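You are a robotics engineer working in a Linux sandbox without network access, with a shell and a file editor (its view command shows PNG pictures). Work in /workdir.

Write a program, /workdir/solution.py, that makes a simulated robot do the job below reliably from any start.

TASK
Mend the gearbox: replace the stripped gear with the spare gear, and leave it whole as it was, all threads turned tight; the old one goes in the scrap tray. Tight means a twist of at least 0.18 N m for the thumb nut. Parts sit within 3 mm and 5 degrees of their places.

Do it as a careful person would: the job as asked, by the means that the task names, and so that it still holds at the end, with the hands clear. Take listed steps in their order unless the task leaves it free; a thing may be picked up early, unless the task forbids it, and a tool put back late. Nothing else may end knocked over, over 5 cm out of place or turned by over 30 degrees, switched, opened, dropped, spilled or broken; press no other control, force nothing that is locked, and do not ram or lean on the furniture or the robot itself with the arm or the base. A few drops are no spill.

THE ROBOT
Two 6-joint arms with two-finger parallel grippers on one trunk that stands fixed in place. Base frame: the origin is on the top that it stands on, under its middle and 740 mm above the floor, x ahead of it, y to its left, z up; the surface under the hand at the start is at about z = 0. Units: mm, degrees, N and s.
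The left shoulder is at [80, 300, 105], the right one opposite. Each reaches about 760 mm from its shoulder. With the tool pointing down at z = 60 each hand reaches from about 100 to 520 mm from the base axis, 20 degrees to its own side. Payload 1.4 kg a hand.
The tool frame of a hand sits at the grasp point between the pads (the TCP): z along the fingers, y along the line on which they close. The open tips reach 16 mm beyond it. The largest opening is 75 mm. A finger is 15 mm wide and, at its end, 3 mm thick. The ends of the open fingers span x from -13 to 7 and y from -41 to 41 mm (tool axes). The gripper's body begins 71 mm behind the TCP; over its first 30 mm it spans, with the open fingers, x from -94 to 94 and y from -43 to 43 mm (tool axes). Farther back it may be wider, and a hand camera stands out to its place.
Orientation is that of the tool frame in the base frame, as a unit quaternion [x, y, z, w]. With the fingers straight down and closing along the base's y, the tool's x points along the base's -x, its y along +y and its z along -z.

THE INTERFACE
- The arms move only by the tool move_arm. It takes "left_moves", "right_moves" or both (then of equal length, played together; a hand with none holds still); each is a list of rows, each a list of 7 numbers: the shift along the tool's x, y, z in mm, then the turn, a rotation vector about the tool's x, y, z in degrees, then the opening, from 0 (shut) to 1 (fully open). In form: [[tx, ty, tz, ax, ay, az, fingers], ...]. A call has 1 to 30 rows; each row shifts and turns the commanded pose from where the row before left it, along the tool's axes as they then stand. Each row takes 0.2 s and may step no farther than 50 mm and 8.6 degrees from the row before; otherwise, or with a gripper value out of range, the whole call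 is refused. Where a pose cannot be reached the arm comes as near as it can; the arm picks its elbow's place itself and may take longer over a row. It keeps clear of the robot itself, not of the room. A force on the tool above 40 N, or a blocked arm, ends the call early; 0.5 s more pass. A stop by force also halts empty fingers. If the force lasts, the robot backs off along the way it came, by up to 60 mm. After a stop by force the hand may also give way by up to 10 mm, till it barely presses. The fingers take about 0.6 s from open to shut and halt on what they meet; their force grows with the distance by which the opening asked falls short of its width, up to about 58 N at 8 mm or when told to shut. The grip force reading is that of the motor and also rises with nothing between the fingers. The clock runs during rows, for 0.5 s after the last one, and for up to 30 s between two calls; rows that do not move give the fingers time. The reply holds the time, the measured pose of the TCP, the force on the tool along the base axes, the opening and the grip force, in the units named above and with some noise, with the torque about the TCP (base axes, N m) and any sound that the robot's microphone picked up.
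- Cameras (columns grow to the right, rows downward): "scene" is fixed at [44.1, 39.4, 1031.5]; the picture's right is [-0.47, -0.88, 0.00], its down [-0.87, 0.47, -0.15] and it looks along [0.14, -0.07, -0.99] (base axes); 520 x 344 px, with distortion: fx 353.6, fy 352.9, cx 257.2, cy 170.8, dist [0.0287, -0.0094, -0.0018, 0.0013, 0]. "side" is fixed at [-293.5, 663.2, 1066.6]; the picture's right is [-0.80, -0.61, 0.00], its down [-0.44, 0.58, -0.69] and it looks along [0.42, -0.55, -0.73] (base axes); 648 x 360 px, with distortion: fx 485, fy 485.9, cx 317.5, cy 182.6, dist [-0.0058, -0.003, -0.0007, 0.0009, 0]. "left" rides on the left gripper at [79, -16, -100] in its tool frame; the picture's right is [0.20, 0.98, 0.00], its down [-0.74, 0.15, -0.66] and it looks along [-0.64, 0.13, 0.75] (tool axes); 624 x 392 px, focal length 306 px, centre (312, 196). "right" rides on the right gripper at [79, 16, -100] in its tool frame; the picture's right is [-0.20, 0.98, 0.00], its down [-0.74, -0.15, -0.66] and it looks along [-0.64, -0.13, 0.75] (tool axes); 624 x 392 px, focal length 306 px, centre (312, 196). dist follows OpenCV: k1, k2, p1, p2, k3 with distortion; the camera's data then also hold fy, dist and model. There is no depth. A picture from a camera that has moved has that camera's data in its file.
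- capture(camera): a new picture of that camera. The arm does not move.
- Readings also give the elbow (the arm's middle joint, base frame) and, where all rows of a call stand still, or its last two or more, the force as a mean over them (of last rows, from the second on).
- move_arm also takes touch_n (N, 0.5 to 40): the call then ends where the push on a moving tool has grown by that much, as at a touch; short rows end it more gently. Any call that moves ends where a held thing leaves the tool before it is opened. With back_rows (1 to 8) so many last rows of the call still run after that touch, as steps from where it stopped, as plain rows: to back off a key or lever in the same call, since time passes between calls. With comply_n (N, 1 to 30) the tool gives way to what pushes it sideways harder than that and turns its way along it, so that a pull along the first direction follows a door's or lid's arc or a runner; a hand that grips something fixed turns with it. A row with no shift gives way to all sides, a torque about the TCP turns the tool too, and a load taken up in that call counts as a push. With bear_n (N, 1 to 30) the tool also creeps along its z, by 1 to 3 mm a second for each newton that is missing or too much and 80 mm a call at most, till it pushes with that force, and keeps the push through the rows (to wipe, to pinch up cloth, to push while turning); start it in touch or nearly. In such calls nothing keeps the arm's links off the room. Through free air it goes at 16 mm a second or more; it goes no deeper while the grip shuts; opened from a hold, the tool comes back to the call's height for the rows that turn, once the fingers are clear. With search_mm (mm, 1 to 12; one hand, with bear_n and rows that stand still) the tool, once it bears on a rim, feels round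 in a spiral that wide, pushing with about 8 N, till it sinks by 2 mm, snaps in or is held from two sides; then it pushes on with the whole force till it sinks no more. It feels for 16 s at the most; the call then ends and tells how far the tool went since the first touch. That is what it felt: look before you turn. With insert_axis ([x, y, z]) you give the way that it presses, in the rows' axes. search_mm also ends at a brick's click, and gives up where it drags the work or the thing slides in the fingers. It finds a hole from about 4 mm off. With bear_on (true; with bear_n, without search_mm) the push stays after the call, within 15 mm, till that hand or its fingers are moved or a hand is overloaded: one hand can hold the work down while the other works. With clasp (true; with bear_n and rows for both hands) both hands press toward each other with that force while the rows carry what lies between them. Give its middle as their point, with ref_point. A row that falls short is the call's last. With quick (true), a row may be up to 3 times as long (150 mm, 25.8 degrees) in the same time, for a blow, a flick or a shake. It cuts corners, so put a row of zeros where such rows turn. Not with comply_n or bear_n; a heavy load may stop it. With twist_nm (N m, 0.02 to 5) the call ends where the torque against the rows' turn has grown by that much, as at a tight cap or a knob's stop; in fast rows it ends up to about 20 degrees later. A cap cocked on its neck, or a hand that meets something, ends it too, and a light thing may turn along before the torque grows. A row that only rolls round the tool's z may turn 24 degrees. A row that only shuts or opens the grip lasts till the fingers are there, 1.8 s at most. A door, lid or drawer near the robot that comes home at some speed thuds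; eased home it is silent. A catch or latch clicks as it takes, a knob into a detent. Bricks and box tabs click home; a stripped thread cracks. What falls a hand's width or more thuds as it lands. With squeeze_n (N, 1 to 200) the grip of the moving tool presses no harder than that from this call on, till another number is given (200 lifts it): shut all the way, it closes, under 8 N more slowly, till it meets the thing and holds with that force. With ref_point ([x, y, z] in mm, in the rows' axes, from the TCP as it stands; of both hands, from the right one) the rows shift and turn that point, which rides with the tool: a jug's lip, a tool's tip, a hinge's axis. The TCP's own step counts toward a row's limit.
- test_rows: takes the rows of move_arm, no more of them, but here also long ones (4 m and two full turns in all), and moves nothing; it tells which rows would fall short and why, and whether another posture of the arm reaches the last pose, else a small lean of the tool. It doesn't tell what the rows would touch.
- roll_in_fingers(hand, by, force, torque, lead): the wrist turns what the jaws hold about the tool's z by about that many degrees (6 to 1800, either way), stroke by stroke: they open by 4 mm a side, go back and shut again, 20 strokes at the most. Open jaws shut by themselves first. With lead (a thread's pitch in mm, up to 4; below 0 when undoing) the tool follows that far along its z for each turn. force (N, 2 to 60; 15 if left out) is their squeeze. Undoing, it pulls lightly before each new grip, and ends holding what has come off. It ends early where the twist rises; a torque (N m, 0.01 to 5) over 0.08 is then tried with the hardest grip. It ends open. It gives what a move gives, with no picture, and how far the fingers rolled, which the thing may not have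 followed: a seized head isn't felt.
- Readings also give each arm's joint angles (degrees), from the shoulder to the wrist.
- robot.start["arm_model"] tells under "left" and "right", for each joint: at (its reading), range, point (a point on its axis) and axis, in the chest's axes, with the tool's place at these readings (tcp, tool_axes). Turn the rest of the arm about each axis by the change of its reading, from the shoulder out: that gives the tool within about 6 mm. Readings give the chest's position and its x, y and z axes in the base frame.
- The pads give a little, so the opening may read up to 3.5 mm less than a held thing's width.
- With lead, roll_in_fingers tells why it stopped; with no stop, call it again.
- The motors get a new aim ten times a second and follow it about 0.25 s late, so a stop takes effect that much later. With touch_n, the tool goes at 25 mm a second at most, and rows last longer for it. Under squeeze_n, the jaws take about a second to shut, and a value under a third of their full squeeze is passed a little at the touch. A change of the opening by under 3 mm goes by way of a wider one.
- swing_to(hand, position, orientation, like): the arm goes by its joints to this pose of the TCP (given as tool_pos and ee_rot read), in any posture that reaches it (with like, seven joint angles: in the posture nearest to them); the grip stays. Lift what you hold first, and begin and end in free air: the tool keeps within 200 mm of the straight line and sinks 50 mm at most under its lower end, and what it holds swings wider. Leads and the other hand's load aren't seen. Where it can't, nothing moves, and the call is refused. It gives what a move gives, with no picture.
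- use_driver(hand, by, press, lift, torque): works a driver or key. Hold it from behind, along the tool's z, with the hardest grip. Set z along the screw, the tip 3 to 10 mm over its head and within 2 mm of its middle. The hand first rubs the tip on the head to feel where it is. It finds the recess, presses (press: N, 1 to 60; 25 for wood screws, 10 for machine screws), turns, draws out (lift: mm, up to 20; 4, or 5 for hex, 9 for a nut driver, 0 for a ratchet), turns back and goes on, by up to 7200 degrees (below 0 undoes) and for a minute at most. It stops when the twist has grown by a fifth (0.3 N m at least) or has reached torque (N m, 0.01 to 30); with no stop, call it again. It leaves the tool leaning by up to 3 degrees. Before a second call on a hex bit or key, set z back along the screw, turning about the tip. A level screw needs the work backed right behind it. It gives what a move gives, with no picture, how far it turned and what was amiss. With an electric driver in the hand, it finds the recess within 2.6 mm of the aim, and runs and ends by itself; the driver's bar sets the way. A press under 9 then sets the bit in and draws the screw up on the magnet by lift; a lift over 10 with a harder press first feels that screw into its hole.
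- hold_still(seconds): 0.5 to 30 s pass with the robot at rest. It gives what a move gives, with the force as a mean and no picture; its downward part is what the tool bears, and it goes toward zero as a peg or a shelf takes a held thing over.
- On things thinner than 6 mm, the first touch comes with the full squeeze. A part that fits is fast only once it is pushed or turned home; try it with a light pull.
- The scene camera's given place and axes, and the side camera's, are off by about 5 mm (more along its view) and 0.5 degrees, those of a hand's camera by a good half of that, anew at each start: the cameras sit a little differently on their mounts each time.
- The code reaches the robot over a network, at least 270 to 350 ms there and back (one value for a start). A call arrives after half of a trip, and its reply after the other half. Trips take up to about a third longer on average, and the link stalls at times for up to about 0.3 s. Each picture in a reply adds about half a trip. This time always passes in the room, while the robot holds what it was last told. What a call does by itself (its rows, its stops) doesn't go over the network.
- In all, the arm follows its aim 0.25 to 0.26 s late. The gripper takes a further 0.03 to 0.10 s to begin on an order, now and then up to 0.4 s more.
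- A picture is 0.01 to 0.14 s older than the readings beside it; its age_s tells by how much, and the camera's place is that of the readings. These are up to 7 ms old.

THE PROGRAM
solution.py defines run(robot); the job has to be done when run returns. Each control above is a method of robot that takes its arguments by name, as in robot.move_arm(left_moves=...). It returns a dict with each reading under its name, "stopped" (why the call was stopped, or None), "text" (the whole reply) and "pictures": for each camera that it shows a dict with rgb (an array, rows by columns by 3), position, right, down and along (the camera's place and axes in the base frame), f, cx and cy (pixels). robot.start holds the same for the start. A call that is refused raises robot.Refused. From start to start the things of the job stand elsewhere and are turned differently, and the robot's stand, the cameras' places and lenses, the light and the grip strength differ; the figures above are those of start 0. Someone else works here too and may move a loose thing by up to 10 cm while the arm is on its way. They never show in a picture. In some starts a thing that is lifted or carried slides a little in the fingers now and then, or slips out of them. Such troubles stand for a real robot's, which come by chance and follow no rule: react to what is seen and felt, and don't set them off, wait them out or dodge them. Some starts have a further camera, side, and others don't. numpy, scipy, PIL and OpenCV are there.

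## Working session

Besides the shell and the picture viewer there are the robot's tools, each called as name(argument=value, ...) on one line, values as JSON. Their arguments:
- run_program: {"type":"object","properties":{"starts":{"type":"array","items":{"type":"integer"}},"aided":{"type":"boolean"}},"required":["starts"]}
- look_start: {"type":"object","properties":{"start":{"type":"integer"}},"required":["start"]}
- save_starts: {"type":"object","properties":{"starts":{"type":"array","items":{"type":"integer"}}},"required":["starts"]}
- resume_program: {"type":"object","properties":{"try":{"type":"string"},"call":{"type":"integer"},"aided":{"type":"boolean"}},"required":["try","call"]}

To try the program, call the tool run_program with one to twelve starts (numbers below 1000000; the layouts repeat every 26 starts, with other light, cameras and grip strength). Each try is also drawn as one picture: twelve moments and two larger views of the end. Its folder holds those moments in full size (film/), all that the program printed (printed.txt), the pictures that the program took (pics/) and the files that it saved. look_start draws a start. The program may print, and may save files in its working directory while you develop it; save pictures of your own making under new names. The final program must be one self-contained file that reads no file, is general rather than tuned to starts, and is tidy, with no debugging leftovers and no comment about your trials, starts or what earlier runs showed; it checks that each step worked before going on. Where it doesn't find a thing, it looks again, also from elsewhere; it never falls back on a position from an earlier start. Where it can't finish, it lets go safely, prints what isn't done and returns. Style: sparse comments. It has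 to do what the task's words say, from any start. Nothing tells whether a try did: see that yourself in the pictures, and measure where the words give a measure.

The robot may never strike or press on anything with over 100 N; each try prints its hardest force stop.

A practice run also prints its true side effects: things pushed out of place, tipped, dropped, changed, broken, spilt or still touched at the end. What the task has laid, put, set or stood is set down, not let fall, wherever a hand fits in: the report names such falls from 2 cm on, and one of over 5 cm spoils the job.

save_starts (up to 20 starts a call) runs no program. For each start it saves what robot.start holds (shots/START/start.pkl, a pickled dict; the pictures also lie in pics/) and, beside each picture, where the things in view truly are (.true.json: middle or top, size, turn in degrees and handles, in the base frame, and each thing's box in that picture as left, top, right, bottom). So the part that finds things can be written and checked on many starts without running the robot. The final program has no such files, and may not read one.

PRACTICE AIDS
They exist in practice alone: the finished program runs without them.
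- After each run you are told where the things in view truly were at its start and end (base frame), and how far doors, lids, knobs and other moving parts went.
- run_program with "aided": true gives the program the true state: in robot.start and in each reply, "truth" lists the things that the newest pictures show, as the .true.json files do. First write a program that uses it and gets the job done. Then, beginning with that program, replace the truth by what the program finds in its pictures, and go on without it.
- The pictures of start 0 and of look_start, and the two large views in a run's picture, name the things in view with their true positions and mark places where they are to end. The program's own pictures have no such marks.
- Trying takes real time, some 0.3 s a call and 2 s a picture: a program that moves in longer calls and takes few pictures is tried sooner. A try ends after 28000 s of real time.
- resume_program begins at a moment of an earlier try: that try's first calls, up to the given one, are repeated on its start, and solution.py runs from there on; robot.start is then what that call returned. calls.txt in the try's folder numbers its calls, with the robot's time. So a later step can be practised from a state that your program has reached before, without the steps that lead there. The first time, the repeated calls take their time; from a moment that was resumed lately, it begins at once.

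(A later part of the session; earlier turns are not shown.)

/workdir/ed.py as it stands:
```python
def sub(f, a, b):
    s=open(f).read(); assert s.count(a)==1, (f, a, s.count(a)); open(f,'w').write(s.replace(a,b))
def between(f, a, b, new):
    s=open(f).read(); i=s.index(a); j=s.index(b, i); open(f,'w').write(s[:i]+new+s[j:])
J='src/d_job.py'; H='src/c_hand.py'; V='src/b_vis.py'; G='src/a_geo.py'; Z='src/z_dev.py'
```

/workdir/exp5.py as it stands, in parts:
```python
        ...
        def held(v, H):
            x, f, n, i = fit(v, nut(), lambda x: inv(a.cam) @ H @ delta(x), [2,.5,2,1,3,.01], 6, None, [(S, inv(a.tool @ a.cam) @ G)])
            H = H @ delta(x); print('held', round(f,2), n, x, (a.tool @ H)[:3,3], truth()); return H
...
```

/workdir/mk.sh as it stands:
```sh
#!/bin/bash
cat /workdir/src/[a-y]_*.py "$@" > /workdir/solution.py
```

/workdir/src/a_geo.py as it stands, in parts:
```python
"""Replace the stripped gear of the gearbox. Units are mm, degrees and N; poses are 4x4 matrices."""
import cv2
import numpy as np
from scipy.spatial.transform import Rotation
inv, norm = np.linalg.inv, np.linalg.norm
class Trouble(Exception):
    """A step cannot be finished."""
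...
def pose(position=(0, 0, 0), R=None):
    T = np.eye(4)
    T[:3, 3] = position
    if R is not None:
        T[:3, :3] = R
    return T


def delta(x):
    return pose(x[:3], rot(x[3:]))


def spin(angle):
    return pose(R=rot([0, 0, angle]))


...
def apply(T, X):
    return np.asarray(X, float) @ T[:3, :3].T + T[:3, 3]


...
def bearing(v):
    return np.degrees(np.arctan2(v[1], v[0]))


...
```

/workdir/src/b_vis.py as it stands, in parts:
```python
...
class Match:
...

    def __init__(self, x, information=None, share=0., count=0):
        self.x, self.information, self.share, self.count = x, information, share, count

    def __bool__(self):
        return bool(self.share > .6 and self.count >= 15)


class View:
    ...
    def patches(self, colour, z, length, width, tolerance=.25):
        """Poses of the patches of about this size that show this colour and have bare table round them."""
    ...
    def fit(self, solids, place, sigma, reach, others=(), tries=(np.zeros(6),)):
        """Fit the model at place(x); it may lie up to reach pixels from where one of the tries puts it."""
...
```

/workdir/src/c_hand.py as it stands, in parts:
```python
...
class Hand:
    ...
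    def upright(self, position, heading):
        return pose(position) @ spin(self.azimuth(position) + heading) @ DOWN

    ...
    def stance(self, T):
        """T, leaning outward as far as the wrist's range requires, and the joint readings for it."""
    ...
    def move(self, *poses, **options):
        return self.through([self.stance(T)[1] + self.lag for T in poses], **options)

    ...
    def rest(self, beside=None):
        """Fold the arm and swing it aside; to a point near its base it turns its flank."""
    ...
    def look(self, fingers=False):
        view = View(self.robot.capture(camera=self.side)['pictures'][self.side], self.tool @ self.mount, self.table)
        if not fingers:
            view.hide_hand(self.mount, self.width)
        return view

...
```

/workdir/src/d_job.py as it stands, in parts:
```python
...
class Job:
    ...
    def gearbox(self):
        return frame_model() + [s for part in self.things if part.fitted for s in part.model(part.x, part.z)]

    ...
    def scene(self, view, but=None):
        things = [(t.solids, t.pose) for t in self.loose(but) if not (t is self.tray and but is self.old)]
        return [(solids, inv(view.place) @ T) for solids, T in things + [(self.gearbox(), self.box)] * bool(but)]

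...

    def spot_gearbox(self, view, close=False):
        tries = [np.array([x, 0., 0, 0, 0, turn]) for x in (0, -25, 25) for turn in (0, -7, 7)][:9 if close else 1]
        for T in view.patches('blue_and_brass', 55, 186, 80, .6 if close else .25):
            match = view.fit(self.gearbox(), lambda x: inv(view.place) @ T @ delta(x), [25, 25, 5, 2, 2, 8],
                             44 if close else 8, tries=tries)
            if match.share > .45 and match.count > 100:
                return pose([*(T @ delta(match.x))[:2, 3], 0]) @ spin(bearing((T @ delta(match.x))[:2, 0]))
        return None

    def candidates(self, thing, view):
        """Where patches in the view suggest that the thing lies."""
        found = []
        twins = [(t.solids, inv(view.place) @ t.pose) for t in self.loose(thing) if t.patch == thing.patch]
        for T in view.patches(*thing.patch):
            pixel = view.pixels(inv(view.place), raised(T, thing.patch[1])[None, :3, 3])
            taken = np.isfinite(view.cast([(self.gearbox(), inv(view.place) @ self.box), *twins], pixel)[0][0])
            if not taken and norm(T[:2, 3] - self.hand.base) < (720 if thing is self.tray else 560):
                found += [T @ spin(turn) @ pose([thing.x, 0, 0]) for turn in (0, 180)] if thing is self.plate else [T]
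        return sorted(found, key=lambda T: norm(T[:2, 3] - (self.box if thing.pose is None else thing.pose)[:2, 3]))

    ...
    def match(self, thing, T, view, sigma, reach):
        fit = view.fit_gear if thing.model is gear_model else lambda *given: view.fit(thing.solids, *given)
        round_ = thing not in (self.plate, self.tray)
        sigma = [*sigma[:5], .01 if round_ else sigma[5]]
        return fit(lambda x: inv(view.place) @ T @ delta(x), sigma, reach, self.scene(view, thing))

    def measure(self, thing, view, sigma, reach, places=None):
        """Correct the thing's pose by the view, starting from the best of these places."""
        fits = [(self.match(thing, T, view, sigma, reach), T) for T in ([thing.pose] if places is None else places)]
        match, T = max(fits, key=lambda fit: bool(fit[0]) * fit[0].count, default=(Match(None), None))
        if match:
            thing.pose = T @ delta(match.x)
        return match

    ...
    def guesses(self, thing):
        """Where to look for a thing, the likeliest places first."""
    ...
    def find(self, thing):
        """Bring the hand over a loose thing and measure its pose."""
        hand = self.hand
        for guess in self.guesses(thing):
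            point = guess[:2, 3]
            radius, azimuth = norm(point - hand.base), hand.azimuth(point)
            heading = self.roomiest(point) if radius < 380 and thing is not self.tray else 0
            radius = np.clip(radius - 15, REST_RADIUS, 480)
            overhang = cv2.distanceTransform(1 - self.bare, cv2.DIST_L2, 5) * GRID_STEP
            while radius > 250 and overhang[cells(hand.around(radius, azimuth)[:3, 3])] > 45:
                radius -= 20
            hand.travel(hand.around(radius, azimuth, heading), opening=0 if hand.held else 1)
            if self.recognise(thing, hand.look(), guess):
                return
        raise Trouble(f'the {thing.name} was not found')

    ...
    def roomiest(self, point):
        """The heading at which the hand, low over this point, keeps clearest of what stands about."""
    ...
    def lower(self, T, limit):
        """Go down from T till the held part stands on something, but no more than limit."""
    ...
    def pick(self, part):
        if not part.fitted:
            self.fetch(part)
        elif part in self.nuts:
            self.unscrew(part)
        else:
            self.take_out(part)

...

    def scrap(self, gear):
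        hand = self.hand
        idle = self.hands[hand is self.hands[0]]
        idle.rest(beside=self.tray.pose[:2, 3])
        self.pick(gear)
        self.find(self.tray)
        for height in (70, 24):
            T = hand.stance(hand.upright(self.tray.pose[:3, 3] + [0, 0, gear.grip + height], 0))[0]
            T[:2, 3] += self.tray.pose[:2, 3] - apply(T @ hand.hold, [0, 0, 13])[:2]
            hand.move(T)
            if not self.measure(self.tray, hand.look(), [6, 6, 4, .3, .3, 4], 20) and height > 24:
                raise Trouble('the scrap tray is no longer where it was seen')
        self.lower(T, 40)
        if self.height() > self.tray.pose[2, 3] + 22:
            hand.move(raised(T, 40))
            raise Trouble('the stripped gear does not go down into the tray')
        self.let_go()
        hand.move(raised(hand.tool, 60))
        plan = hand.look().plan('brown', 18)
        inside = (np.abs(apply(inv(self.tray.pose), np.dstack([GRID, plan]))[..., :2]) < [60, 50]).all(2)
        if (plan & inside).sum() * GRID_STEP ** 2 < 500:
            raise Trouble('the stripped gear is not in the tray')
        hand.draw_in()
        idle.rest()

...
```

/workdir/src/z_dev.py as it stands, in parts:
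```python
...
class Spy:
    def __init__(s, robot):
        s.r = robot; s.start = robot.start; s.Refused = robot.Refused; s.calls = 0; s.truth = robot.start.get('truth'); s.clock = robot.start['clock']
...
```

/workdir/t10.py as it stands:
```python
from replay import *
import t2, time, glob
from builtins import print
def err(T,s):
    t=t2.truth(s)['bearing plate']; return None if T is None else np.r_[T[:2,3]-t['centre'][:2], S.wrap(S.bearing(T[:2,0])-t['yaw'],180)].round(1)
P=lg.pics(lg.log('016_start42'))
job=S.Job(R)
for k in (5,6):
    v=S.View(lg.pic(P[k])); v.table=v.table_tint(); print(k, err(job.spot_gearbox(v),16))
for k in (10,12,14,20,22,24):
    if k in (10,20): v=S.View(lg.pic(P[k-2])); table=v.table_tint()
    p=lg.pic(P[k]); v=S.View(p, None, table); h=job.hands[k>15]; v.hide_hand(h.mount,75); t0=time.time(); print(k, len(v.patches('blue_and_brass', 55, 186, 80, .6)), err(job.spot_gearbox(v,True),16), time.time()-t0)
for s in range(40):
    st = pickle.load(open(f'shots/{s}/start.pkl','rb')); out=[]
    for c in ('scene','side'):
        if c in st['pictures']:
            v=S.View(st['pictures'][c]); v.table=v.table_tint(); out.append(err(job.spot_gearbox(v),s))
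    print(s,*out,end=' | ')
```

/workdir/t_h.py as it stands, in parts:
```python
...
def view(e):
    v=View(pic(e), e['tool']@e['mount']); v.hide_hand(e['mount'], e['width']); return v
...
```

```bash
cd /workdir && cat > e2.py <<'EOF'
from ed import *
between(J, "    def scrap(self, gear):", "        self.lower(T, 40)", '''    def over_tray(self, height):
        """Bring the held part over the tray's middle and look whether the tray is there."""
        hand, middle = self.hand, self.tray.pose[:3, 3]
        T = hand.stance(hand.upright(middle + [0, 0, hand.held.grip + height], 0))[0]
        T[:2, 3] += middle[:2] - apply(T @ hand.hold, [0, 0, 13])[:2]
        hand.move(T)
        return T, self.measure(self.tray, hand.look(), [6, 6, 4, .3, .3, 4], 20)

    def scrap(self, gear):
        hand = self.hand
        idle = self.hands[hand is self.hands[0]]
        idle.rest(beside=self.tray.pose[:2, 3])
        self.pick(gear)
        for _ in range(3):
            self.find(self.tray)
            if self.over_tray(70)[1]:
                break
        else:
            raise Trouble('the scrap tray is no longer where it was seen')
        T = self.over_tray(24)[0]
''')
sub(V, """    def __init__(self, x, information=None, share=0., count=0):
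        self.x, self.information, self.share, self.count = x, information, share, count

    def __bool__(self):
        return bool(self.share > .6 and self.count >= 15)
""", """    def __init__(self, x, information=None, share=0., count=0):
        self.x, self.information, self.share, self.count, self.enough = x, information, share, count, .6

    def __bool__(self):
        return bool(self.share > self.enough and self.count >= 15)
""")
sub(J, """        return fit(lambda x: inv(view.place) @ T @ delta(x), sigma, reach, self.scene(view, thing))
""", """        match = fit(lambda x: inv(view.place) @ T @ delta(x), sigma, reach, self.scene(view, thing))
        if thing is self.tray:
            match.enough = .5
        return match
""")
between(J, "    def spot_gearbox(self", "    def candidates", '''    def spot_gearbox(self, view, close=False):
        tries = [np.array([x, 0., 0, 0, 0, turn]) for x in (0, -25, 25) for turn in (0, -7, 7)][:9 if close else 1]
        sigma, reach = ([25, 25, 5, 2, 2, 8], 44) if close else ([15, 15, .1, .01, .01, 5], 8)
        for patch in view.patches('blue_and_brass', 55, 186, 80, .6 if close else .25):
            fits = [(view.fit(self.gearbox(), lambda x: inv(view.place) @ T @ delta(x), sigma, reach, tries=tries), T)
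                    for T in (patch, patch @ spin(180))]
            match, T = max(fits, key=lambda fit: fit[0].count)
            if match.share > .45 and match.count > 100:
                T = T @ delta(match.x)
                return pose([*T[:2, 3], 0]) @ spin(bearing(T[:2, 0]))
        return None

''')
sub(J, """        for guess in self.guesses(thing):
            point = guess[:2, 3]
            radius, azimuth = norm(point - hand.base), hand.azimuth(point)
            heading = self.roomiest(point) if radius < 380 and thing is not self.tray else 0
""", """        for guess, turn in zip(self.guesses(thing), cycle((0, 0, 40, -40))):
            point = guess[:2, 3]
            radius, azimuth = norm(point - hand.base), hand.azimuth(point)
            heading = self.roomiest(point) if radius < 380 and thing is not self.tray else 0
            heading = np.clip(heading + turn, -100, 100) if radius < 380 else 0
""")
sub(G, "import cv2\n", "from itertools import cycle\n\nimport cv2\n")
EOF
python3 e2.py; ./mk.sh src/z_dev.py; python3 t10.py; echo; python3 t4.py
```

```text
5 [ 6.2 14.6 -0.1]
6 [-9.5  0.9 -0. ]
10 0 None 0.11665892601013184
12 1 [ 0.5 -7.7  3.2] 0.8068132400512695
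14 1 [-8.7 -3.2  2.6] 0.7012646198272705
20 1 None 0.7570621967315674
22 0 None 0.10565042495727539
24 0 None 0.10819768905639648
0 [11.2  0.3  0.4] [1.8 6.2 0.1] | 1 [-0.5 -0.6  0.1] [-7.8 -2.6  0.1] | 2 [ 4.3  6.8 -0.3] [-7.4  1.4 -0. ] | 3 [-0.2 -6.7 -0.3] [-1.   1.4  0.1] | 4 [ 7.8 -3.7  0.4] [ 5.  -2.8 -0.1] | 5 [-3.  10.1  0.1] [ 2.4 -5.3 -0.3] | 6 [ 2.5 -7.6  0.2] [-1.9 -6.  -0.2] | 7 [3.  4.4 0.2] [-7.5 -1.3 -0.5] | 8 [ 4.4  3.1 -0.4] [2.7 0.5 0.1] | 9 [10.3  8.   0.1] None | 10 [-5.1  7.6  0.5] [2.5 5.6 0.1] | 11 [-13.9  -2.3  -0. ] [ 1.  -3.2  0.4] | 12 [-4.7 -5.7 -0.6] [-6.7  3.1  0.1] | 13 [ 6.9 -2.4 -0.1] [-1.5 -0.4  0. ] | 14 [-5.5  0.2  0.1] None | 15 [-0.3 -2.4 -0.1] [ 3.5  0.4 -0.4] | 16 [ 8.9  1.  -0.1] None | 17 [ 4.4 -4.7 -0.3] [ 2.8 -3.1  0. ] | 18 [-0.6 -2.7 -0.3] [-7.1  2.3 -0.4] | 19 [3.6 2.2 0.7] None | 20 [ 6.7  6.  -0.3] None | 21 [ 6.1  1.  -0.3] [-3.8  1.8 -0.2] | 22 [-6.9  3.8 -0. ] None | 23 [-1.1 -2.9  0.5] [ 2.8 -3.  -0.2] | 24 [ 2.7 -3.2 -0.5] [ 0.7 -0.3  0.2] | 25 [-5.8 -0.9 -0.2] None | 26 [ 2.5 -0.1  0.1] [1.3 7.5 0.2] | 27 [-1.4  8.4 -0.6] None | 28 [ 1.  -1.1 -0.3] [-10.2  -9.   -0.2] | 29 [-10.   11.1  -0.2] [-8.2  1.   0.1] | 30 [-2.3 -1.  -0.3] [ 8.6 -1.9  0.1] | 31 [-4.2 -7.4 -0.2] [-4.8 -1.  -0.4] | 32 [ 3.3 -7.  -0. ] None | 33 [-1.2  4.4 -0.2] [ 3.9  0.2 -0.2] | 34 [-2.2 -4.1  0.4] [-1.6  1.6 -0. ] | 35 [ 7.6 -3.7  0.3] None | 36 [1.2 4.8 0.2] [-2.6 -9.  -0.3] | 37 [11.6 -4.4  0.1] [0.4 2.9 0.5] | 38 [-1.1 -0.7  0.5] [-5.4  8.2  0. ] | 39 [ 2.  -5.7 -0.1] [-5.2  3.7  0.1] | 
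0 s 2 452 0.91 [11.  0.  0.]| SP [12.  2.] [-205.  511.] TR [11. -3.]
1 s 2 521 0.96 [-1. -1.  0.]| SP TR [-2.  1.]
2 s 2 364 0.78 [ 4.  7. -0.]| SP [5. 7.] TR
3 s 2 223 0.57 [-0. -7. -0.]| SP [-1. -4.] TR
4 s 2 481 0.93 [ 8. -4.  0.]| SP [10. -4.] [-263.  727.] TR [ 7. -6.]
5 s 2 503 0.97 [-3. 10.  0.]| SP [ 0. 12.] TR [-3.  6.]
6 s 2 407 0.83 [ 2. -8.  0.]| SP [ 3. -8.] TR [  1. -10.]
7 s 2 452 0.91 [3. 4. 0.]| SP [3. 1.] [-128.  603.] TR [2. 5.]
8 s 2 506 0.93 [ 4.  3. -0.]| SP [2. 4.] [-220.  623.] TR [7. 3.]
9 s 2 375 0.81 [10.  8.  0.]| SP [9. 8.] TR
10 s 2 428 0.8 [-5.  8.  0.]| SP [-4.  8.] TR [-7.  8.]
11 s 2 480 0.85 [-14.  -2.  -0.]| SP [-14.  -3.] TR [-13.  -4.]
12 s 2 412 0.94 [-5. -6. -1.]| SP [-5. -5.] [-175.  590.] [-172.  436.] TR [-3. -9.]
13 s 2 433 0.91 [ 7. -2. -0.]| SP [ 7. -2.] [ 189. -220.] TR [ 8. -3.]
14 s 2 626 0.94 [-5.  0.  0.]| SP [-6. -1.] TR [-6. -0.]
15 s 2 444 0.9 [-0. -2. -0.]| SP [ 2. -1.] [213. 252.] TR
16 s 2 464 0.89 [ 9.  1. -0.]| SP [10.  2.] TR
17 s 2 435 0.8 [ 4. -5. -0.]| SP [ 3. -4.] [-198.   52.] TR [ 7. -5.]
18 s 2 475 0.82 [-1. -3. -0.]| SP [-1. -1.] TR [ 4. 17.]
19 s 2 464 0.95 [4. 2. 1.]| SP [3. 3.] TR [ 3. -0.]
20 s 2 485 0.93 [ 7.  6. -0.]| SP [7. 6.] TR [7. 8.]
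21 s 2 492 0.83 [ 6.  1. -0.]| SP [6. 3.] TR
22 s 2 301 0.81 [-7.  4. -0.]| SP [-7.  4.] TR
23 s 2 440 0.91 [-1. -3.  0.]| SP [ 0. -4.] TR [-2. -3.]
24 s 2 533 0.98 [ 3. -3. -0.]| SP [ 0. -3.] TR [ 5. -5.]
25 s 2 425 0.87 [-6. -1. -0.]| SP TR [-6. -0.]
26 s 2 438 0.9 [ 2. -0.  0.]| SP [3. 1.] TR [ 3. -3.]
27 s 2 593 0.96 [-1.  8. -1.]| SP [-296.  177.] TR [2. 9.]
28 s 2 350 0.78 [ 1. -1. -0.]| SP [3. 1.] [435. 331.] TR [ 1. -4.]
29 s 2 354 0.72 [-10.  11.  -0.]| SP [-11.  11.] [97. -5.] TR [-8. 11.]
30 s 2 472 0.96 [-2. -1. -0.]| SP [-255.  583.] TR [ 1. -3.]
31 s 2 436 0.89 [-4. -7. -0.]| SP [-5. -5.] TR
32 s 2 520 0.97 [ 3. -7. -0.]| SP [ 3. -7.] TR [ 3. -8.]
33 s 2 421 0.88 [-1.  4. -0.]| SP [-132.  602.] TR [1. 4.]
34 s 2 425 0.92 [-2. -4.  0.]| SP [-2. -3.] TR [-3. -6.]
35 s 2 530 0.9 [ 8. -4.  0.]| SP [ 7. -3.] TR
36 s 2 513 0.92 [1. 5. 0.]| SP [3. 5.] [360. 510.] TR [1. 4.]
37 s 2 492 0.89 [12. -4.  0.]| SP TR [11. -4.]
38 s 2 374 0.95 [-1. -1.  1.]| SP [ 0. -1.] [-170.  437.] TR [-3. -4.]
39 s 2 461 0.87 [ 2. -6. -0.]| SP [ 0. -6.] [ 212. -258.] [-111.  -70.] TR [ 2. -5.]
1 r 2 522 0.96 [-1. -1.  0.]| SP [-0. -3.] TR [-2.  1.]
2 r 2 403 0.85 [ 4.  7. -0.]| SP [5. 7.] TR [6. 7.]
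3 r 2 341 0.87 [-0. -6. -0.]| SP [ 0. -4.] TR [ 1. -5.]
4 r 2 476 0.92 [ 8. -4.  0.]| SP [10. -4.] [-255.  582.] TR [ 7. -6.]
5 r 2 492 0.95 [-3. 10.  0.]| SP [-0. 11.] TR [-4.  8.]
6 r 2 454 0.93 [ 2. -8.  0.]| SP [ 4. -9.] TR [  1. -10.]
7 r 2 451 0.91 [3. 4. 0.]| SP [-109.  779.] [-130.  604.] TR [2. 4.]
8 r 2 501 0.92 [ 4.  3. -0.]| SP [2. 4.] [-219.  625.] TR [7. 3.]
9 r 2 389 0.84 [10.  8.  0.]| SP [11.  8.] TR [9. 7.]
10 r 2 429 0.8 [-5.  8.  0.]| SP [-4.  8.] [-112.  442.] TR [-7.  8.]
11 r 2 471 0.84 [-14.  -2.  -0.]| SP [-14.  -3.] TR [-14.  -4.]
12 r 2 416 0.95 [-5. -6. -1.]| SP [-5. -4.] [  31. -215.] [-176.  434.] TR [-3. -9.]
```

run_program(starts=[44,45,46,47,48,49,50,51,52,53,55,57], aided=true)

```text
start 44: the program ran to its end; ended at 913 s after 510 calls; force stops 0; side effects: none; picture: runs/017_start44/film.png
truly, at the start (base frame, mm): motor pinion middle [380.0, 196.0, 61.0], turned -135.0 degrees; output gear middle [329.0, 146.0, 66.0], turned -135.0 degrees; spare gear middle [245.0, 4.0, 14.0], turned 32.0 degrees; bearing plate middle [349.0, 165.0, 87.0], turned -135.0 degrees; thumb nut middle [400.0, 216.0, 92.0], turned -135.0 degrees; thumb nut middle [298.0, 114.0, 92.0], turned -135.0 degrees; stripped gear middle [356.0, 172.0, 66.0], turned -135.0 degrees; scrap top [449.0, 378.0, 4.0], turned -98.0 degrees; scrap tray middle [449.0, 378.0, 14.0], turned -98.0 degrees; box of circlips middle [362.0, -345.0, 37.0], turned -137.0 degrees; gearbox leaflet middle [513.0, -3.0, 133.0], turned -137.0 degrees; box of motor brushes middle [273.0, -446.0, 37.0], turned -132.0 degrees
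truly, at the end (base frame, mm): motor pinion middle [380.0, 196.0, 61.0], turned -143.0 degrees; output gear middle [329.0, 146.0, 66.0], turned -134.0 degrees; spare gear middle [356.0, 172.0, 66.0], turned -13.0 degrees; bearing plate middle [349.0, 165.0, 87.0], turned -135.0 degrees; thumb nut middle [400.0, 216.0, 91.0], turned 99.0 degrees; thumb nut middle [298.0, 114.0, 91.0], turned 97.0 degrees; stripped gear middle [449.0, 379.0, 18.0], turned -78.0 degrees; scrap top [449.0, 378.0, 4.0], turned -98.0 degrees; box of motor brushes middle [273.0, -446.0, 37.0], turned -132.0 degrees; box of circlips middle [362.0, -345.0, 37.0], turned -137.0 degrees; scrap tray middle [449.0, 378.0, 14.0], turned -98.0 degrees
[510 913s] end

start 45: the program ran to its end; ended at 898 s after 507 calls; force stops 0; side effects: none; picture: runs/017_start45/film.png
truly, at the start (base frame, mm): motor pinion middle [330.0, -193.0, 61.0], turned -90.0 degrees; output gear middle [330.0, -264.0, 66.0], turned -90.0 degrees; spare gear middle [414.0, -256.0, 14.0], turned -7.0 degrees; bearing plate middle [330.0, -237.0, 87.0], turned -90.0 degrees; thumb nut middle [330.0, -165.0, 92.0], turned -90.0 degrees; thumb nut middle [330.0, -309.0, 92.0], turned -90.0 degrees; stripped gear middle [330.0, -226.0, 66.0], turned -90.0 degrees; scrap top [177.0, -84.0, 4.0], turned -94.0 degrees; gearbox leaflet middle [562.0, -233.0, 133.0], turned -90.0 degrees; cross screwdriver middle [440.0, 599.0, 101.0], turned -90.0 degrees; scrap tray middle [177.0, -84.0, 14.0], turned -94.0 degrees; tool block middle [440.0, 640.0, 35.0], turned -90.0 degrees; way bar (green end pushed in: it drives in; red: o middle [434.0, 682.0, 108.0], slid to 5.0 (shut -5.0, open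 5.0); electric cross screwdriver middle [439.0, 682.0, 159.0], turned -90.0 degrees; box of circlips middle [700.0, -588.0, 37.0], turned -92.0 degrees
truly, at the end (base frame, mm): motor pinion middle [330.0, -193.0, 61.0], turned -89.0 degrees; output gear middle [330.0, -264.0, 66.0], turned -90.0 degrees; spare gear middle [330.0, -226.0, 66.0], turned -93.0 degrees; bearing plate middle [330.0, -237.0, 87.0], turned -90.0 degrees; thumb nut middle [330.0, -165.0, 91.0], turned 138.0 degrees; thumb nut middle [330.0, -309.0, 91.0], turned 149.0 degrees; stripped gear middle [180.0, -84.0, 18.0], turned -30.0 degrees; scrap top [177.0, -84.0, 4.0], turned -94.0 degrees; scrap tray middle [177.0, -84.0, 14.0], turned -94.0 degrees; cross screwdriver middle [440.0, 599.0, 101.0], turned -90.0 degrees; tool block middle [440.0, 640.0, 35.0], turned -90.0 degrees; way bar (green end pushed in: it drives in; red: o middle [434.0, 682.0, 108.0], slid to 5.0 (shut -5.0, open 5.0); electric cross screwdriver middle [439.0, 682.0, 159.0], turned -90.0 degrees
truly, parts that move: way bar (green end pushed in: it drives in; red: o slides from -5 (shut) to 5 (open) mm: 5 at the start, 5 to 5 on the way, 5 at the end
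[507 898s] end

start 46: the program ran to its end; ended at 897 s after 501 calls; force stops 0; side effects: none; picture: runs/017_start46/film.png
truly, at the start (base frame, mm): output gear middle [330.0, -114.0, 66.0], turned -90.0 degrees; spare gear middle [291.0, -277.0, 14.0], turned 115.0 degrees; bearing plate middle [330.0, -87.0, 87.0], turned -90.0 degrees; thumb nut middle [330.0, -15.0, 92.0], turned -90.0 degrees; thumb nut middle [330.0, -159.0, 92.0], turned -90.0 degrees; stripped gear middle [330.0, -76.0, 66.0], turned -90.0 degrees; scrap top [333.0, 186.0, 4.0], turned -102.0 degrees; scrap tray middle [333.0, 186.0, 14.0], turned -102.0 degrees; gearbox leaflet middle [568.0, 38.0, 133.0], turned -95.0 degrees; box of circlips middle [700.0, -438.0, 37.0], turned -92.0 degrees; box of motor brushes middle [708.0, -573.0, 37.0], turned -87.0 degrees
truly, at the end (base frame, mm): output gear middle [330.0, -114.0, 66.0], turned -90.0 degrees; spare gear middle [330.0, -76.0, 66.0], turned 110.0 degrees; bearing plate middle [330.0, -87.0, 87.0], turned -90.0 degrees; thumb nut middle [330.0, -15.0, 91.0], turned 123.0 degrees; thumb nut middle [330.0, -159.0, 91.0], turned 122.0 degrees; stripped gear middle [335.0, 192.0, 18.0], turned -31.0 degrees; scrap top [333.0, 186.0, 4.0], turned -102.0 degrees; scrap tray middle [333.0, 186.0, 14.0], turned -102.0 degrees
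[501 897s] end

start 47: the program ran to its end; ended at 895 s after 512 calls; force stops 0; side effects: none; picture: runs/017_start47/film.png
truly, at the start (base frame, mm): motor pinion middle [380.0, 196.0, 61.0], turned -135.0 degrees; output gear middle [329.0, 146.0, 66.0], turned -135.0 degrees; spare gear middle [311.0, -20.0, 14.0], turned 19.0 degrees; bearing plate middle [349.0, 165.0, 87.0], turned -135.0 degrees; thumb nut middle [400.0, 216.0, 92.0], turned -135.0 degrees; thumb nut middle [298.0, 114.0, 92.0], turned -135.0 degrees; stripped gear middle [356.0, 172.0, 66.0], turned -135.0 degrees; scrap top [477.0, 365.0, 4.0], turned 50.0 degrees; scrap tray middle [477.0, 365.0, 14.0], turned 50.0 degrees; box of circlips middle [362.0, -345.0, 37.0], turned -137.0 degrees; box of motor brushes middle [273.0, -446.0, 37.0], turned -132.0 degrees; gearbox leaflet middle [600.0, 17.0, 133.0], turned -144.0 degrees
truly, at the end (base frame, mm): motor pinion middle [380.0, 196.0, 61.0], turned -134.0 degrees; output gear middle [329.0, 146.0, 66.0], turned -135.0 degrees; spare gear middle [356.0, 172.0, 66.0], turned 45.0 degrees; bearing plate middle [348.0, 165.0, 87.0], turned -135.0 degrees; thumb nut middle [400.0, 216.0, 91.0], turned 98.0 degrees; thumb nut middle [298.0, 114.0, 91.0], turned 98.0 degrees; stripped gear middle [479.0, 364.0, 18.0], turned -83.0 degrees; scrap top [477.0, 365.0, 4.0], turned 50.0 degrees; box of motor brushes middle [273.0, -446.0, 37.0], turned -132.0 degrees; box of circlips middle [362.0, -345.0, 37.0], turned -137.0 degrees; scrap tray middle [477.0, 365.0, 14.0], turned 50.0 degrees
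[178 357s] the bearing plate slipped out of the fingers; trying again
[217 418s] the spare gear is no longer where it was seen; trying again
[512 895s] end

start 48: the program ran to its end; ended at 890 s after 500 calls; force stops 0; side effects: none; picture: runs/017_start48/film.png
truly, at the start (base frame, mm): motor pinion middle [380.0, 196.0, 61.0], turned -135.0 degrees; output gear middle [329.0, 146.0, 66.0], turned -135.0 degrees; spare gear middle [40.0, 118.0, 14.0], turned -109.0 degrees; bearing plate middle [349.0, 165.0, 87.0], turned -135.0 degrees; thumb nut middle [400.0, 216.0, 92.0], turned -135.0 degrees; thumb nut middle [298.0, 114.0, 92.0], turned -135.0 degrees; stripped gear middle [356.0, 172.0, 66.0], turned -135.0 degrees; scrap top [484.0, 282.0, 4.0], turned -36.0 degrees; scrap tray middle [484.0, 282.0, 14.0], turned -36.0 degrees; box of circlips middle [362.0, -345.0, 37.0], turned -137.0 degrees; box of motor brushes middle [273.0, -446.0, 37.0], turned -132.0 degrees; gearbox leaflet middle [596.0, 31.0, 133.0], turned -138.0 degrees
truly, at the end (base frame, mm): motor pinion middle [380.0, 196.0, 61.0], turned -135.0 degrees; output gear middle [329.0, 146.0, 66.0], turned -135.0 degrees; spare gear middle [356.0, 172.0, 66.0], turned -135.0 degrees; bearing plate middle [348.0, 165.0, 87.0], turned -135.0 degrees; thumb nut middle [400.0, 216.0, 91.0], turned 83.0 degrees; thumb nut middle [298.0, 114.0, 91.0], turned 102.0 degrees; stripped gear middle [484.0, 283.0, 18.0], turned -95.0 degrees; scrap top [484.0, 282.0, 4.0], turned -36.0 degrees; box of motor brushes middle [273.0, -446.0, 37.0], turned -132.0 degrees; box of circlips middle [362.0, -345.0, 37.0], turned -137.0 degrees; scrap tray middle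 [484.0, 282.0, 14.0], turned -36.0 degrees
[268 486s] the bearing plate is no longer where it was seen; trying again
[500 890s] end

start 49: the program ran to its end; ended at 905 s after 499 calls; force stops 0; side effects: none; picture: runs/017_start49/film.png
truly, at the start (base frame, mm): motor pinion middle [280.0, -43.0, 61.0], turned -90.0 degrees; output gear middle [280.0, -114.0, 66.0], turned -90.0 degrees; spare gear middle [229.0, -389.0, 14.0], turned -134.0 degrees; bearing plate middle [280.0, -87.0, 87.0], turned -90.0 degrees; thumb nut middle [280.0, -15.0, 92.0], turned -90.0 degrees; thumb nut middle [280.0, -159.0, 92.0], turned -90.0 degrees; stripped gear middle [280.0, -76.0, 66.0], turned -90.0 degrees; scrap top [293.0, 200.0, 4.0], turned -104.0 degrees; scrap tray middle [293.0, 200.0, 14.0], turned -104.0 degrees; box of circlips middle [650.0, -438.0, 37.0], turned -92.0 degrees; gearbox leaflet middle [559.0, 13.0, 133.0], turned -102.0 degrees; box of motor brushes middle [658.0, -573.0, 37.0], turned -87.0 degrees
truly, at the end (base frame, mm): motor pinion middle [280.0, -43.0, 61.0], turned -87.0 degrees; output gear middle [280.0, -114.0, 66.0], turned -90.0 degrees; spare gear middle [280.0, -76.0, 66.0], turned -164.0 degrees; bearing plate middle [280.0, -87.0, 87.0], turned -90.0 degrees; thumb nut middle [280.0, -15.0, 91.0], turned 115.0 degrees; thumb nut middle [280.0, -159.0, 91.0], turned 117.0 degrees; stripped gear middle [298.0, 210.0, 18.0], turned -25.0 degrees; scrap top [293.0, 201.0, 4.0], turned -104.0 degrees; scrap tray middle [293.0, 201.0, 14.0], turned -104.0 degrees; cross screwdriver middle [390.0, 749.0, 101.0], turned -90.0 degrees
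[499 905s] end

start 50: the program ran to its end; ended at 868 s after 482 calls; force stops 0; side effects: none; picture: runs/017_start50/film.png
truly, at the start (base frame, mm): output gear middle [280.0, -114.0, 66.0], turned -90.0 degrees; spare gear middle [273.0, -277.0, 14.0], turned 140.0 degrees; bearing plate middle [280.0, -87.0, 87.0], turned -90.0 degrees; thumb nut middle [280.0, -15.0, 92.0], turned -90.0 degrees; thumb nut middle [280.0, -159.0, 92.0], turned -90.0 degrees; stripped gear middle [280.0, -76.0, 66.0], turned -90.0 degrees; scrap top [375.0, 194.0, 4.0], turned -67.0 degrees; scrap tray middle [375.0, 194.0, 14.0], turned -67.0 degrees; gearbox leaflet middle [618.0, -113.0, 133.0], turned -90.0 degrees; box of circlips middle [650.0, -438.0, 37.0], turned -92.0 degrees; box of motor brushes middle [658.0, -573.0, 37.0], turned -87.0 degrees
truly, at the end (base frame, mm): output gear middle [280.0, -114.0, 66.0], turned -89.0 degrees; spare gear middle [280.0, -76.0, 66.0], turned 138.0 degrees; bearing plate middle [280.0, -87.0, 87.0], turned -90.0 degrees; thumb nut middle [280.0, -15.0, 91.0], turned 117.0 degrees; thumb nut middle [280.0, -159.0, 91.0], turned 125.0 degrees; stripped gear middle [381.0, 204.0, 18.0], turned -33.0 degrees; scrap top [376.0, 195.0, 4.0], turned -67.0 degrees; scrap tray middle [376.0, 195.0, 14.0], turned -67.0 degrees
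[482 868s] end

start 51: the program ran to its end; ended at 839 s after 481 calls; force stops 0; side effects: none; picture: runs/017_start51/film.png
truly, at the start (base frame, mm): output gear middle [349.0, -166.0, 66.0], turned -45.0 degrees; spare gear middle [195.0, -342.0, 14.0], turned -116.0 degrees; bearing plate middle [330.0, -146.0, 87.0], turned -45.0 degrees; thumb nut middle [279.0, -95.0, 92.0], turned -45.0 degrees; thumb nut middle [381.0, -197.0, 92.0], turned -45.0 degrees; stripped gear middle [323.0, -139.0, 66.0], turned -45.0 degrees; scrap top [169.0, -10.0, 4.0], turned -21.0 degrees; gearbox leaflet middle [441.0, 31.0, 133.0], turned -55.0 degrees; scrap tray middle [169.0, -10.0, 14.0], turned -21.0 degrees
truly, at the end (base frame, mm): output gear middle [349.0, -166.0, 66.0], turned -44.0 degrees; spare gear middle [323.0, -139.0, 66.0], turned -130.0 degrees; bearing plate middle [330.0, -146.0, 87.0], turned -45.0 degrees; thumb nut middle [279.0, -95.0, 91.0], turned -156.0 degrees; thumb nut middle [381.0, -197.0, 91.0], turned -139.0 degrees; stripped gear middle [167.0, -8.0, 18.0], turned -22.0 degrees; scrap top [168.0, -10.0, 4.0], turned -21.0 degrees; cross screwdriver middle [-183.0, 522.0, 101.0], turned -45.0 degrees; tool block middle [-212.0, 552.0, 35.0], turned -45.0 degrees; electric cross screwdriver middle [-243.0, 581.0, 159.0], turned -45.0 degrees; way bar (green end pushed in: it drives in; red: o middle [-246.0, 577.0, 108.0], slid to 5.0 (shut -5.0, open 5.0)
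truly, parts that move: way bar (green end pushed in: it drives in; red: o slides from -5 (shut) to 5 (open) mm: 5 at the start, 5 to 5 on the way, 5 at the end
[481 839s] end

start 52: the program ran to its end; ended at 893 s after 490 calls; force stops 0; side effects: none; picture: runs/017_start52/film.png
truly, at the start (base frame, mm): motor pinion middle [280.0, -93.0, 61.0], turned -90.0 degrees; output gear middle [280.0, -164.0, 66.0], turned -90.0 degrees; spare gear middle [268.0, -291.0, 14.0], turned 103.0 degrees; bearing plate middle [280.0, -137.0, 87.0], turned -90.0 degrees; thumb nut middle [280.0, -65.0, 92.0], turned -90.0 degrees; thumb nut middle [280.0, -209.0, 92.0], turned -90.0 degrees; stripped gear middle [280.0, -126.0, 66.0], turned -90.0 degrees; scrap top [145.0, 133.0, 4.0], turned -123.0 degrees; gearbox leaflet middle [520.0, -37.0, 133.0], turned -83.0 degrees; scrap tray middle [145.0, 133.0, 14.0], turned -123.0 degrees; box of circlips middle [650.0, -488.0, 37.0], turned -92.0 degrees; cross screwdriver middle [390.0, 699.0, 101.0], turned -90.0 degrees; box of motor brushes middle [658.0, -623.0, 37.0], turned -87.0 degrees
truly, at the end (base frame, mm): motor pinion middle [280.0, -93.0, 61.0], turned -90.0 degrees; output gear middle [280.0, -164.0, 66.0], turned -92.0 degrees; spare gear middle [280.0, -126.0, 66.0], turned 149.0 degrees; bearing plate middle [280.0, -137.0, 87.0], turned -90.0 degrees; thumb nut middle [280.0, -65.0, 91.0], turned 126.0 degrees; thumb nut middle [280.0, -209.0, 91.0], turned 126.0 degrees; stripped gear middle [147.0, 132.0, 18.0], turned -13.0 degrees; scrap top [145.0, 133.0, 4.0], turned -123.0 degrees; scrap tray middle [145.0, 133.0, 14.0], turned -123.0 degrees; cross screwdriver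 middle [390.0, 699.0, 101.0], turned -90.0 degrees; track roller middle [275.0, 785.0, 12.0], turned -90.0 degrees; tool block middle [390.0, 740.0, 35.0], turned -90.0 degrees
[490 893s] end

start 53: the program ran to its end; ended at 925 s after 518 calls; force stops 0; side effects: none; picture: runs/017_start53/film.png
truly, at the start (base frame, mm): motor pinion middle [299.0, -115.0, 61.0], turned -45.0 degrees; output gear middle [349.0, -166.0, 66.0], turned -45.0 degrees; spare gear middle [352.0, -379.0, 14.0], turned -124.0 degrees; bearing plate middle [330.0, -146.0, 87.0], turned -45.0 degrees; thumb nut middle [279.0, -95.0, 92.0], turned -45.0 degrees; thumb nut middle [381.0, -197.0, 92.0], turned -45.0 degrees; stripped gear middle [323.0, -139.0, 66.0], turned -45.0 degrees; scrap top [161.0, -19.0, 4.0], turned -104.0 degrees; gearbox leaflet middle [485.0, 14.0, 133.0], turned -48.0 degrees; scrap tray middle [161.0, -19.0, 14.0], turned -104.0 degrees
truly, at the end (base frame, mm): motor pinion middle [299.0, -115.0, 61.0], turned -44.0 degrees; output gear middle [349.0, -166.0, 66.0], turned -45.0 degrees; spare gear middle [323.0, -139.0, 66.0], turned -46.0 degrees; bearing plate middle [330.0, -146.0, 87.0], turned -45.0 degrees; thumb nut middle [279.0, -95.0, 91.0], turned -130.0 degrees; thumb nut middle [381.0, -197.0, 91.0], turned -138.0 degrees; stripped gear middle [161.0, -18.0, 18.0], turned -21.0 degrees; scrap top [161.0, -19.0, 4.0], turned -104.0 degrees; cross screwdriver middle [-183.0, 522.0, 101.0], turned -45.0 degrees; tool block middle [-212.0, 552.0, 35.0], turned -45.0 degrees; electric cross screwdriver middle [-243.0, 581.0, 159.0], turned -45.0 degrees; scrap tray middle [161.0, -19.0, 14.0], turned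 -104.0 degrees; track roller middle [-325.0, 502.0, 12.0], turned -45.0 degrees
[518 925s] end

start 55: the program ran to its end; ended at 923 s after 556 calls; force stops 0; side effects: none; picture: runs/017_start55/film.png
truly, at the start (base frame, mm): motor pinion middle [380.0, 196.0, 61.0], turned -135.0 degrees; output gear middle [329.0, 146.0, 66.0], turned -135.0 degrees; spare gear middle [257.0, 362.0, 14.0], turned 164.0 degrees; bearing plate middle [349.0, 165.0, 87.0], turned -135.0 degrees; thumb nut middle [400.0, 216.0, 92.0], turned -135.0 degrees; thumb nut middle [298.0, 114.0, 92.0], turned -135.0 degrees; stripped gear middle [356.0, 172.0, 66.0], turned -135.0 degrees; scrap top [487.0, 332.0, 4.0], turned 121.0 degrees; scrap tray middle [487.0, 332.0, 14.0], turned 121.0 degrees; box of circlips middle [362.0, -345.0, 37.0], turned -137.0 degrees; box of motor brushes middle [273.0, -446.0, 37.0], turned -132.0 degrees; gearbox leaflet middle [621.0, 69.0, 133.0], turned -121.0 degrees
truly, at the end (base frame, mm): motor pinion middle [380.0, 196.0, 61.0], turned -129.0 degrees; output gear middle [330.0, 145.0, 66.0], turned -135.0 degrees; spare gear middle [356.0, 173.0, 66.0], turned 128.0 degrees; bearing plate middle [349.0, 165.0, 87.0], turned -135.0 degrees; thumb nut middle [400.0, 216.0, 91.0], turned 101.0 degrees; thumb nut middle [298.0, 114.0, 91.0], turned 79.0 degrees; stripped gear middle [487.0, 332.0, 18.0], turned -90.0 degrees; scrap top [487.0, 332.0, 4.0], turned 121.0 degrees; box of motor brushes middle [273.0, -446.0, 37.0], turned -132.0 degrees; box of circlips middle [362.0, -345.0, 37.0], turned -137.0 degrees; scrap tray middle [487.0, 332.0, 14.0], turned 121.0 degrees
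[236 422s] the spare gear is no longer where it was seen; trying again
[556 923s] end

start 57: the program ran to its end; ended at 897 s after 515 calls; force stops 0; side effects: none; picture: runs/017_start57/film.png
truly, at the start (base frame, mm): motor pinion middle [309.0, 125.0, 61.0], turned -135.0 degrees; output gear middle [259.0, 75.0, 66.0], turned -135.0 degrees; spare gear middle [148.0, -54.0, 14.0], turned 60.0 degrees; bearing plate middle [278.0, 94.0, 87.0], turned -135.0 degrees; thumb nut middle [329.0, 145.0, 92.0], turned -135.0 degrees; thumb nut middle [227.0, 43.0, 92.0], turned -135.0 degrees; stripped gear middle [285.0, 102.0, 66.0], turned -135.0 degrees; scrap top [386.0, 307.0, 4.0], turned -165.0 degrees; scrap tray middle [386.0, 307.0, 14.0], turned -165.0 degrees; box of circlips middle [292.0, -415.0, 37.0], turned -137.0 degrees; gearbox leaflet middle [576.0, -18.0, 133.0], turned -147.0 degrees; box of motor brushes middle [202.0, -517.0, 37.0], turned -132.0 degrees
truly, at the end (base frame, mm): motor pinion middle [309.0, 125.0, 61.0], turned -135.0 degrees; output gear middle [259.0, 75.0, 66.0], turned -135.0 degrees; spare gear middle [286.0, 102.0, 66.0], turned 93.0 degrees; bearing plate middle [278.0, 94.0, 87.0], turned -135.0 degrees; thumb nut middle [329.0, 145.0, 91.0], turned 108.0 degrees; thumb nut middle [227.0, 43.0, 91.0], turned 113.0 degrees; stripped gear middle [388.0, 312.0, 18.0], turned -88.0 degrees; scrap top [386.0, 307.0, 4.0], turned -165.0 degrees; box of motor brushes middle [202.0, -517.0, 37.0], turned -132.0 degrees; box of circlips middle [292.0, -415.0, 37.0], turned -137.0 degrees; scrap tray middle [386.0, 307.0, 14.0], turned -165.0 degrees
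[515 897s] end
```

```bash
cd /workdir && for s in 44 45 51 53 55; do echo == $s; grep -E "tighten|twist|torque grew" runs/017_start$s/trace.txt | tail -8 | cut -c1-220; done; grep -n "== " runs/017_start44/trace.txt | tail -8
```

```text
== 44
[396 711s]   !! ['stopped in row 8 (left hand): the torque grew by the amount asked; the commanded pose is now the measured one']
[406 722s] tighten True -14 -27 0.34 86.0
[497 891s]   !! ['stopped in row 9 (left hand): the torque grew by the amount asked; the commanded pose is now the measured one']
[503 898s] tighten True -16 -23 0.47 85.5
== 45
[396 703s]   !! ['stopped in row 8 (right hand): the torque grew by the amount asked; the commanded pose is now the measured one']
[402 710s] tighten True -11 -16 0.45 85.5
[495 878s]   !! ['stopped in row 9 (right hand): the torque grew by the amount asked; the commanded pose is now the measured one']
[500 883s] tighten True -22 -25 0.55 85.8
== 51
[375 656s]   !! ['stopped in row 7 (right hand): the torque grew by the amount asked; the commanded pose is now the measured one']
[380 661s] tighten True 10 7 0.41 85.5
[470 819s]   !! ['stopped in row 8 (right hand): the torque grew by the amount asked; the commanded pose is now the measured one']
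[474 823s] tighten True -5 -7 0.58 85.9
== 53
[406 725s]   !! ['stopped in row 7 (right hand): the torque grew by the amount asked; the commanded pose is now the measured one']
[411 731s] tighten True 12 9 0.48 85.5
[508 906s]   !! ['stopped in row 7 (right hand): the torque grew by the amount asked; the commanded pose is now the measured one']
[511 909s] tighten True 9 8 0.46 85.5
== 55
[431 720s]   !! ['stopped in row 8 (left hand): the torque grew by the amount asked; the commanded pose is now the measured one']
[437 726s] tighten True -11 -16 0.41 85.9
[542 901s]   !! ['stopped in row 8 (left hand): the torque grew by the amount asked; the commanded pose is now the measured one']
[549 908s] tighten True -12 -20 0.42 85.5
148:[278 506s] == install bearing plate
149:[278 506s] == find bearing plate
172:[316 556s] == fasten thumb nut
173:[316 556s] == find thumb nut
194:[344 594s] == screw thumb nut
230:[411 728s] == fasten thumb nut
231:[411 728s] == find thumb nut
252:[442 768s] == screw thumb nut
```

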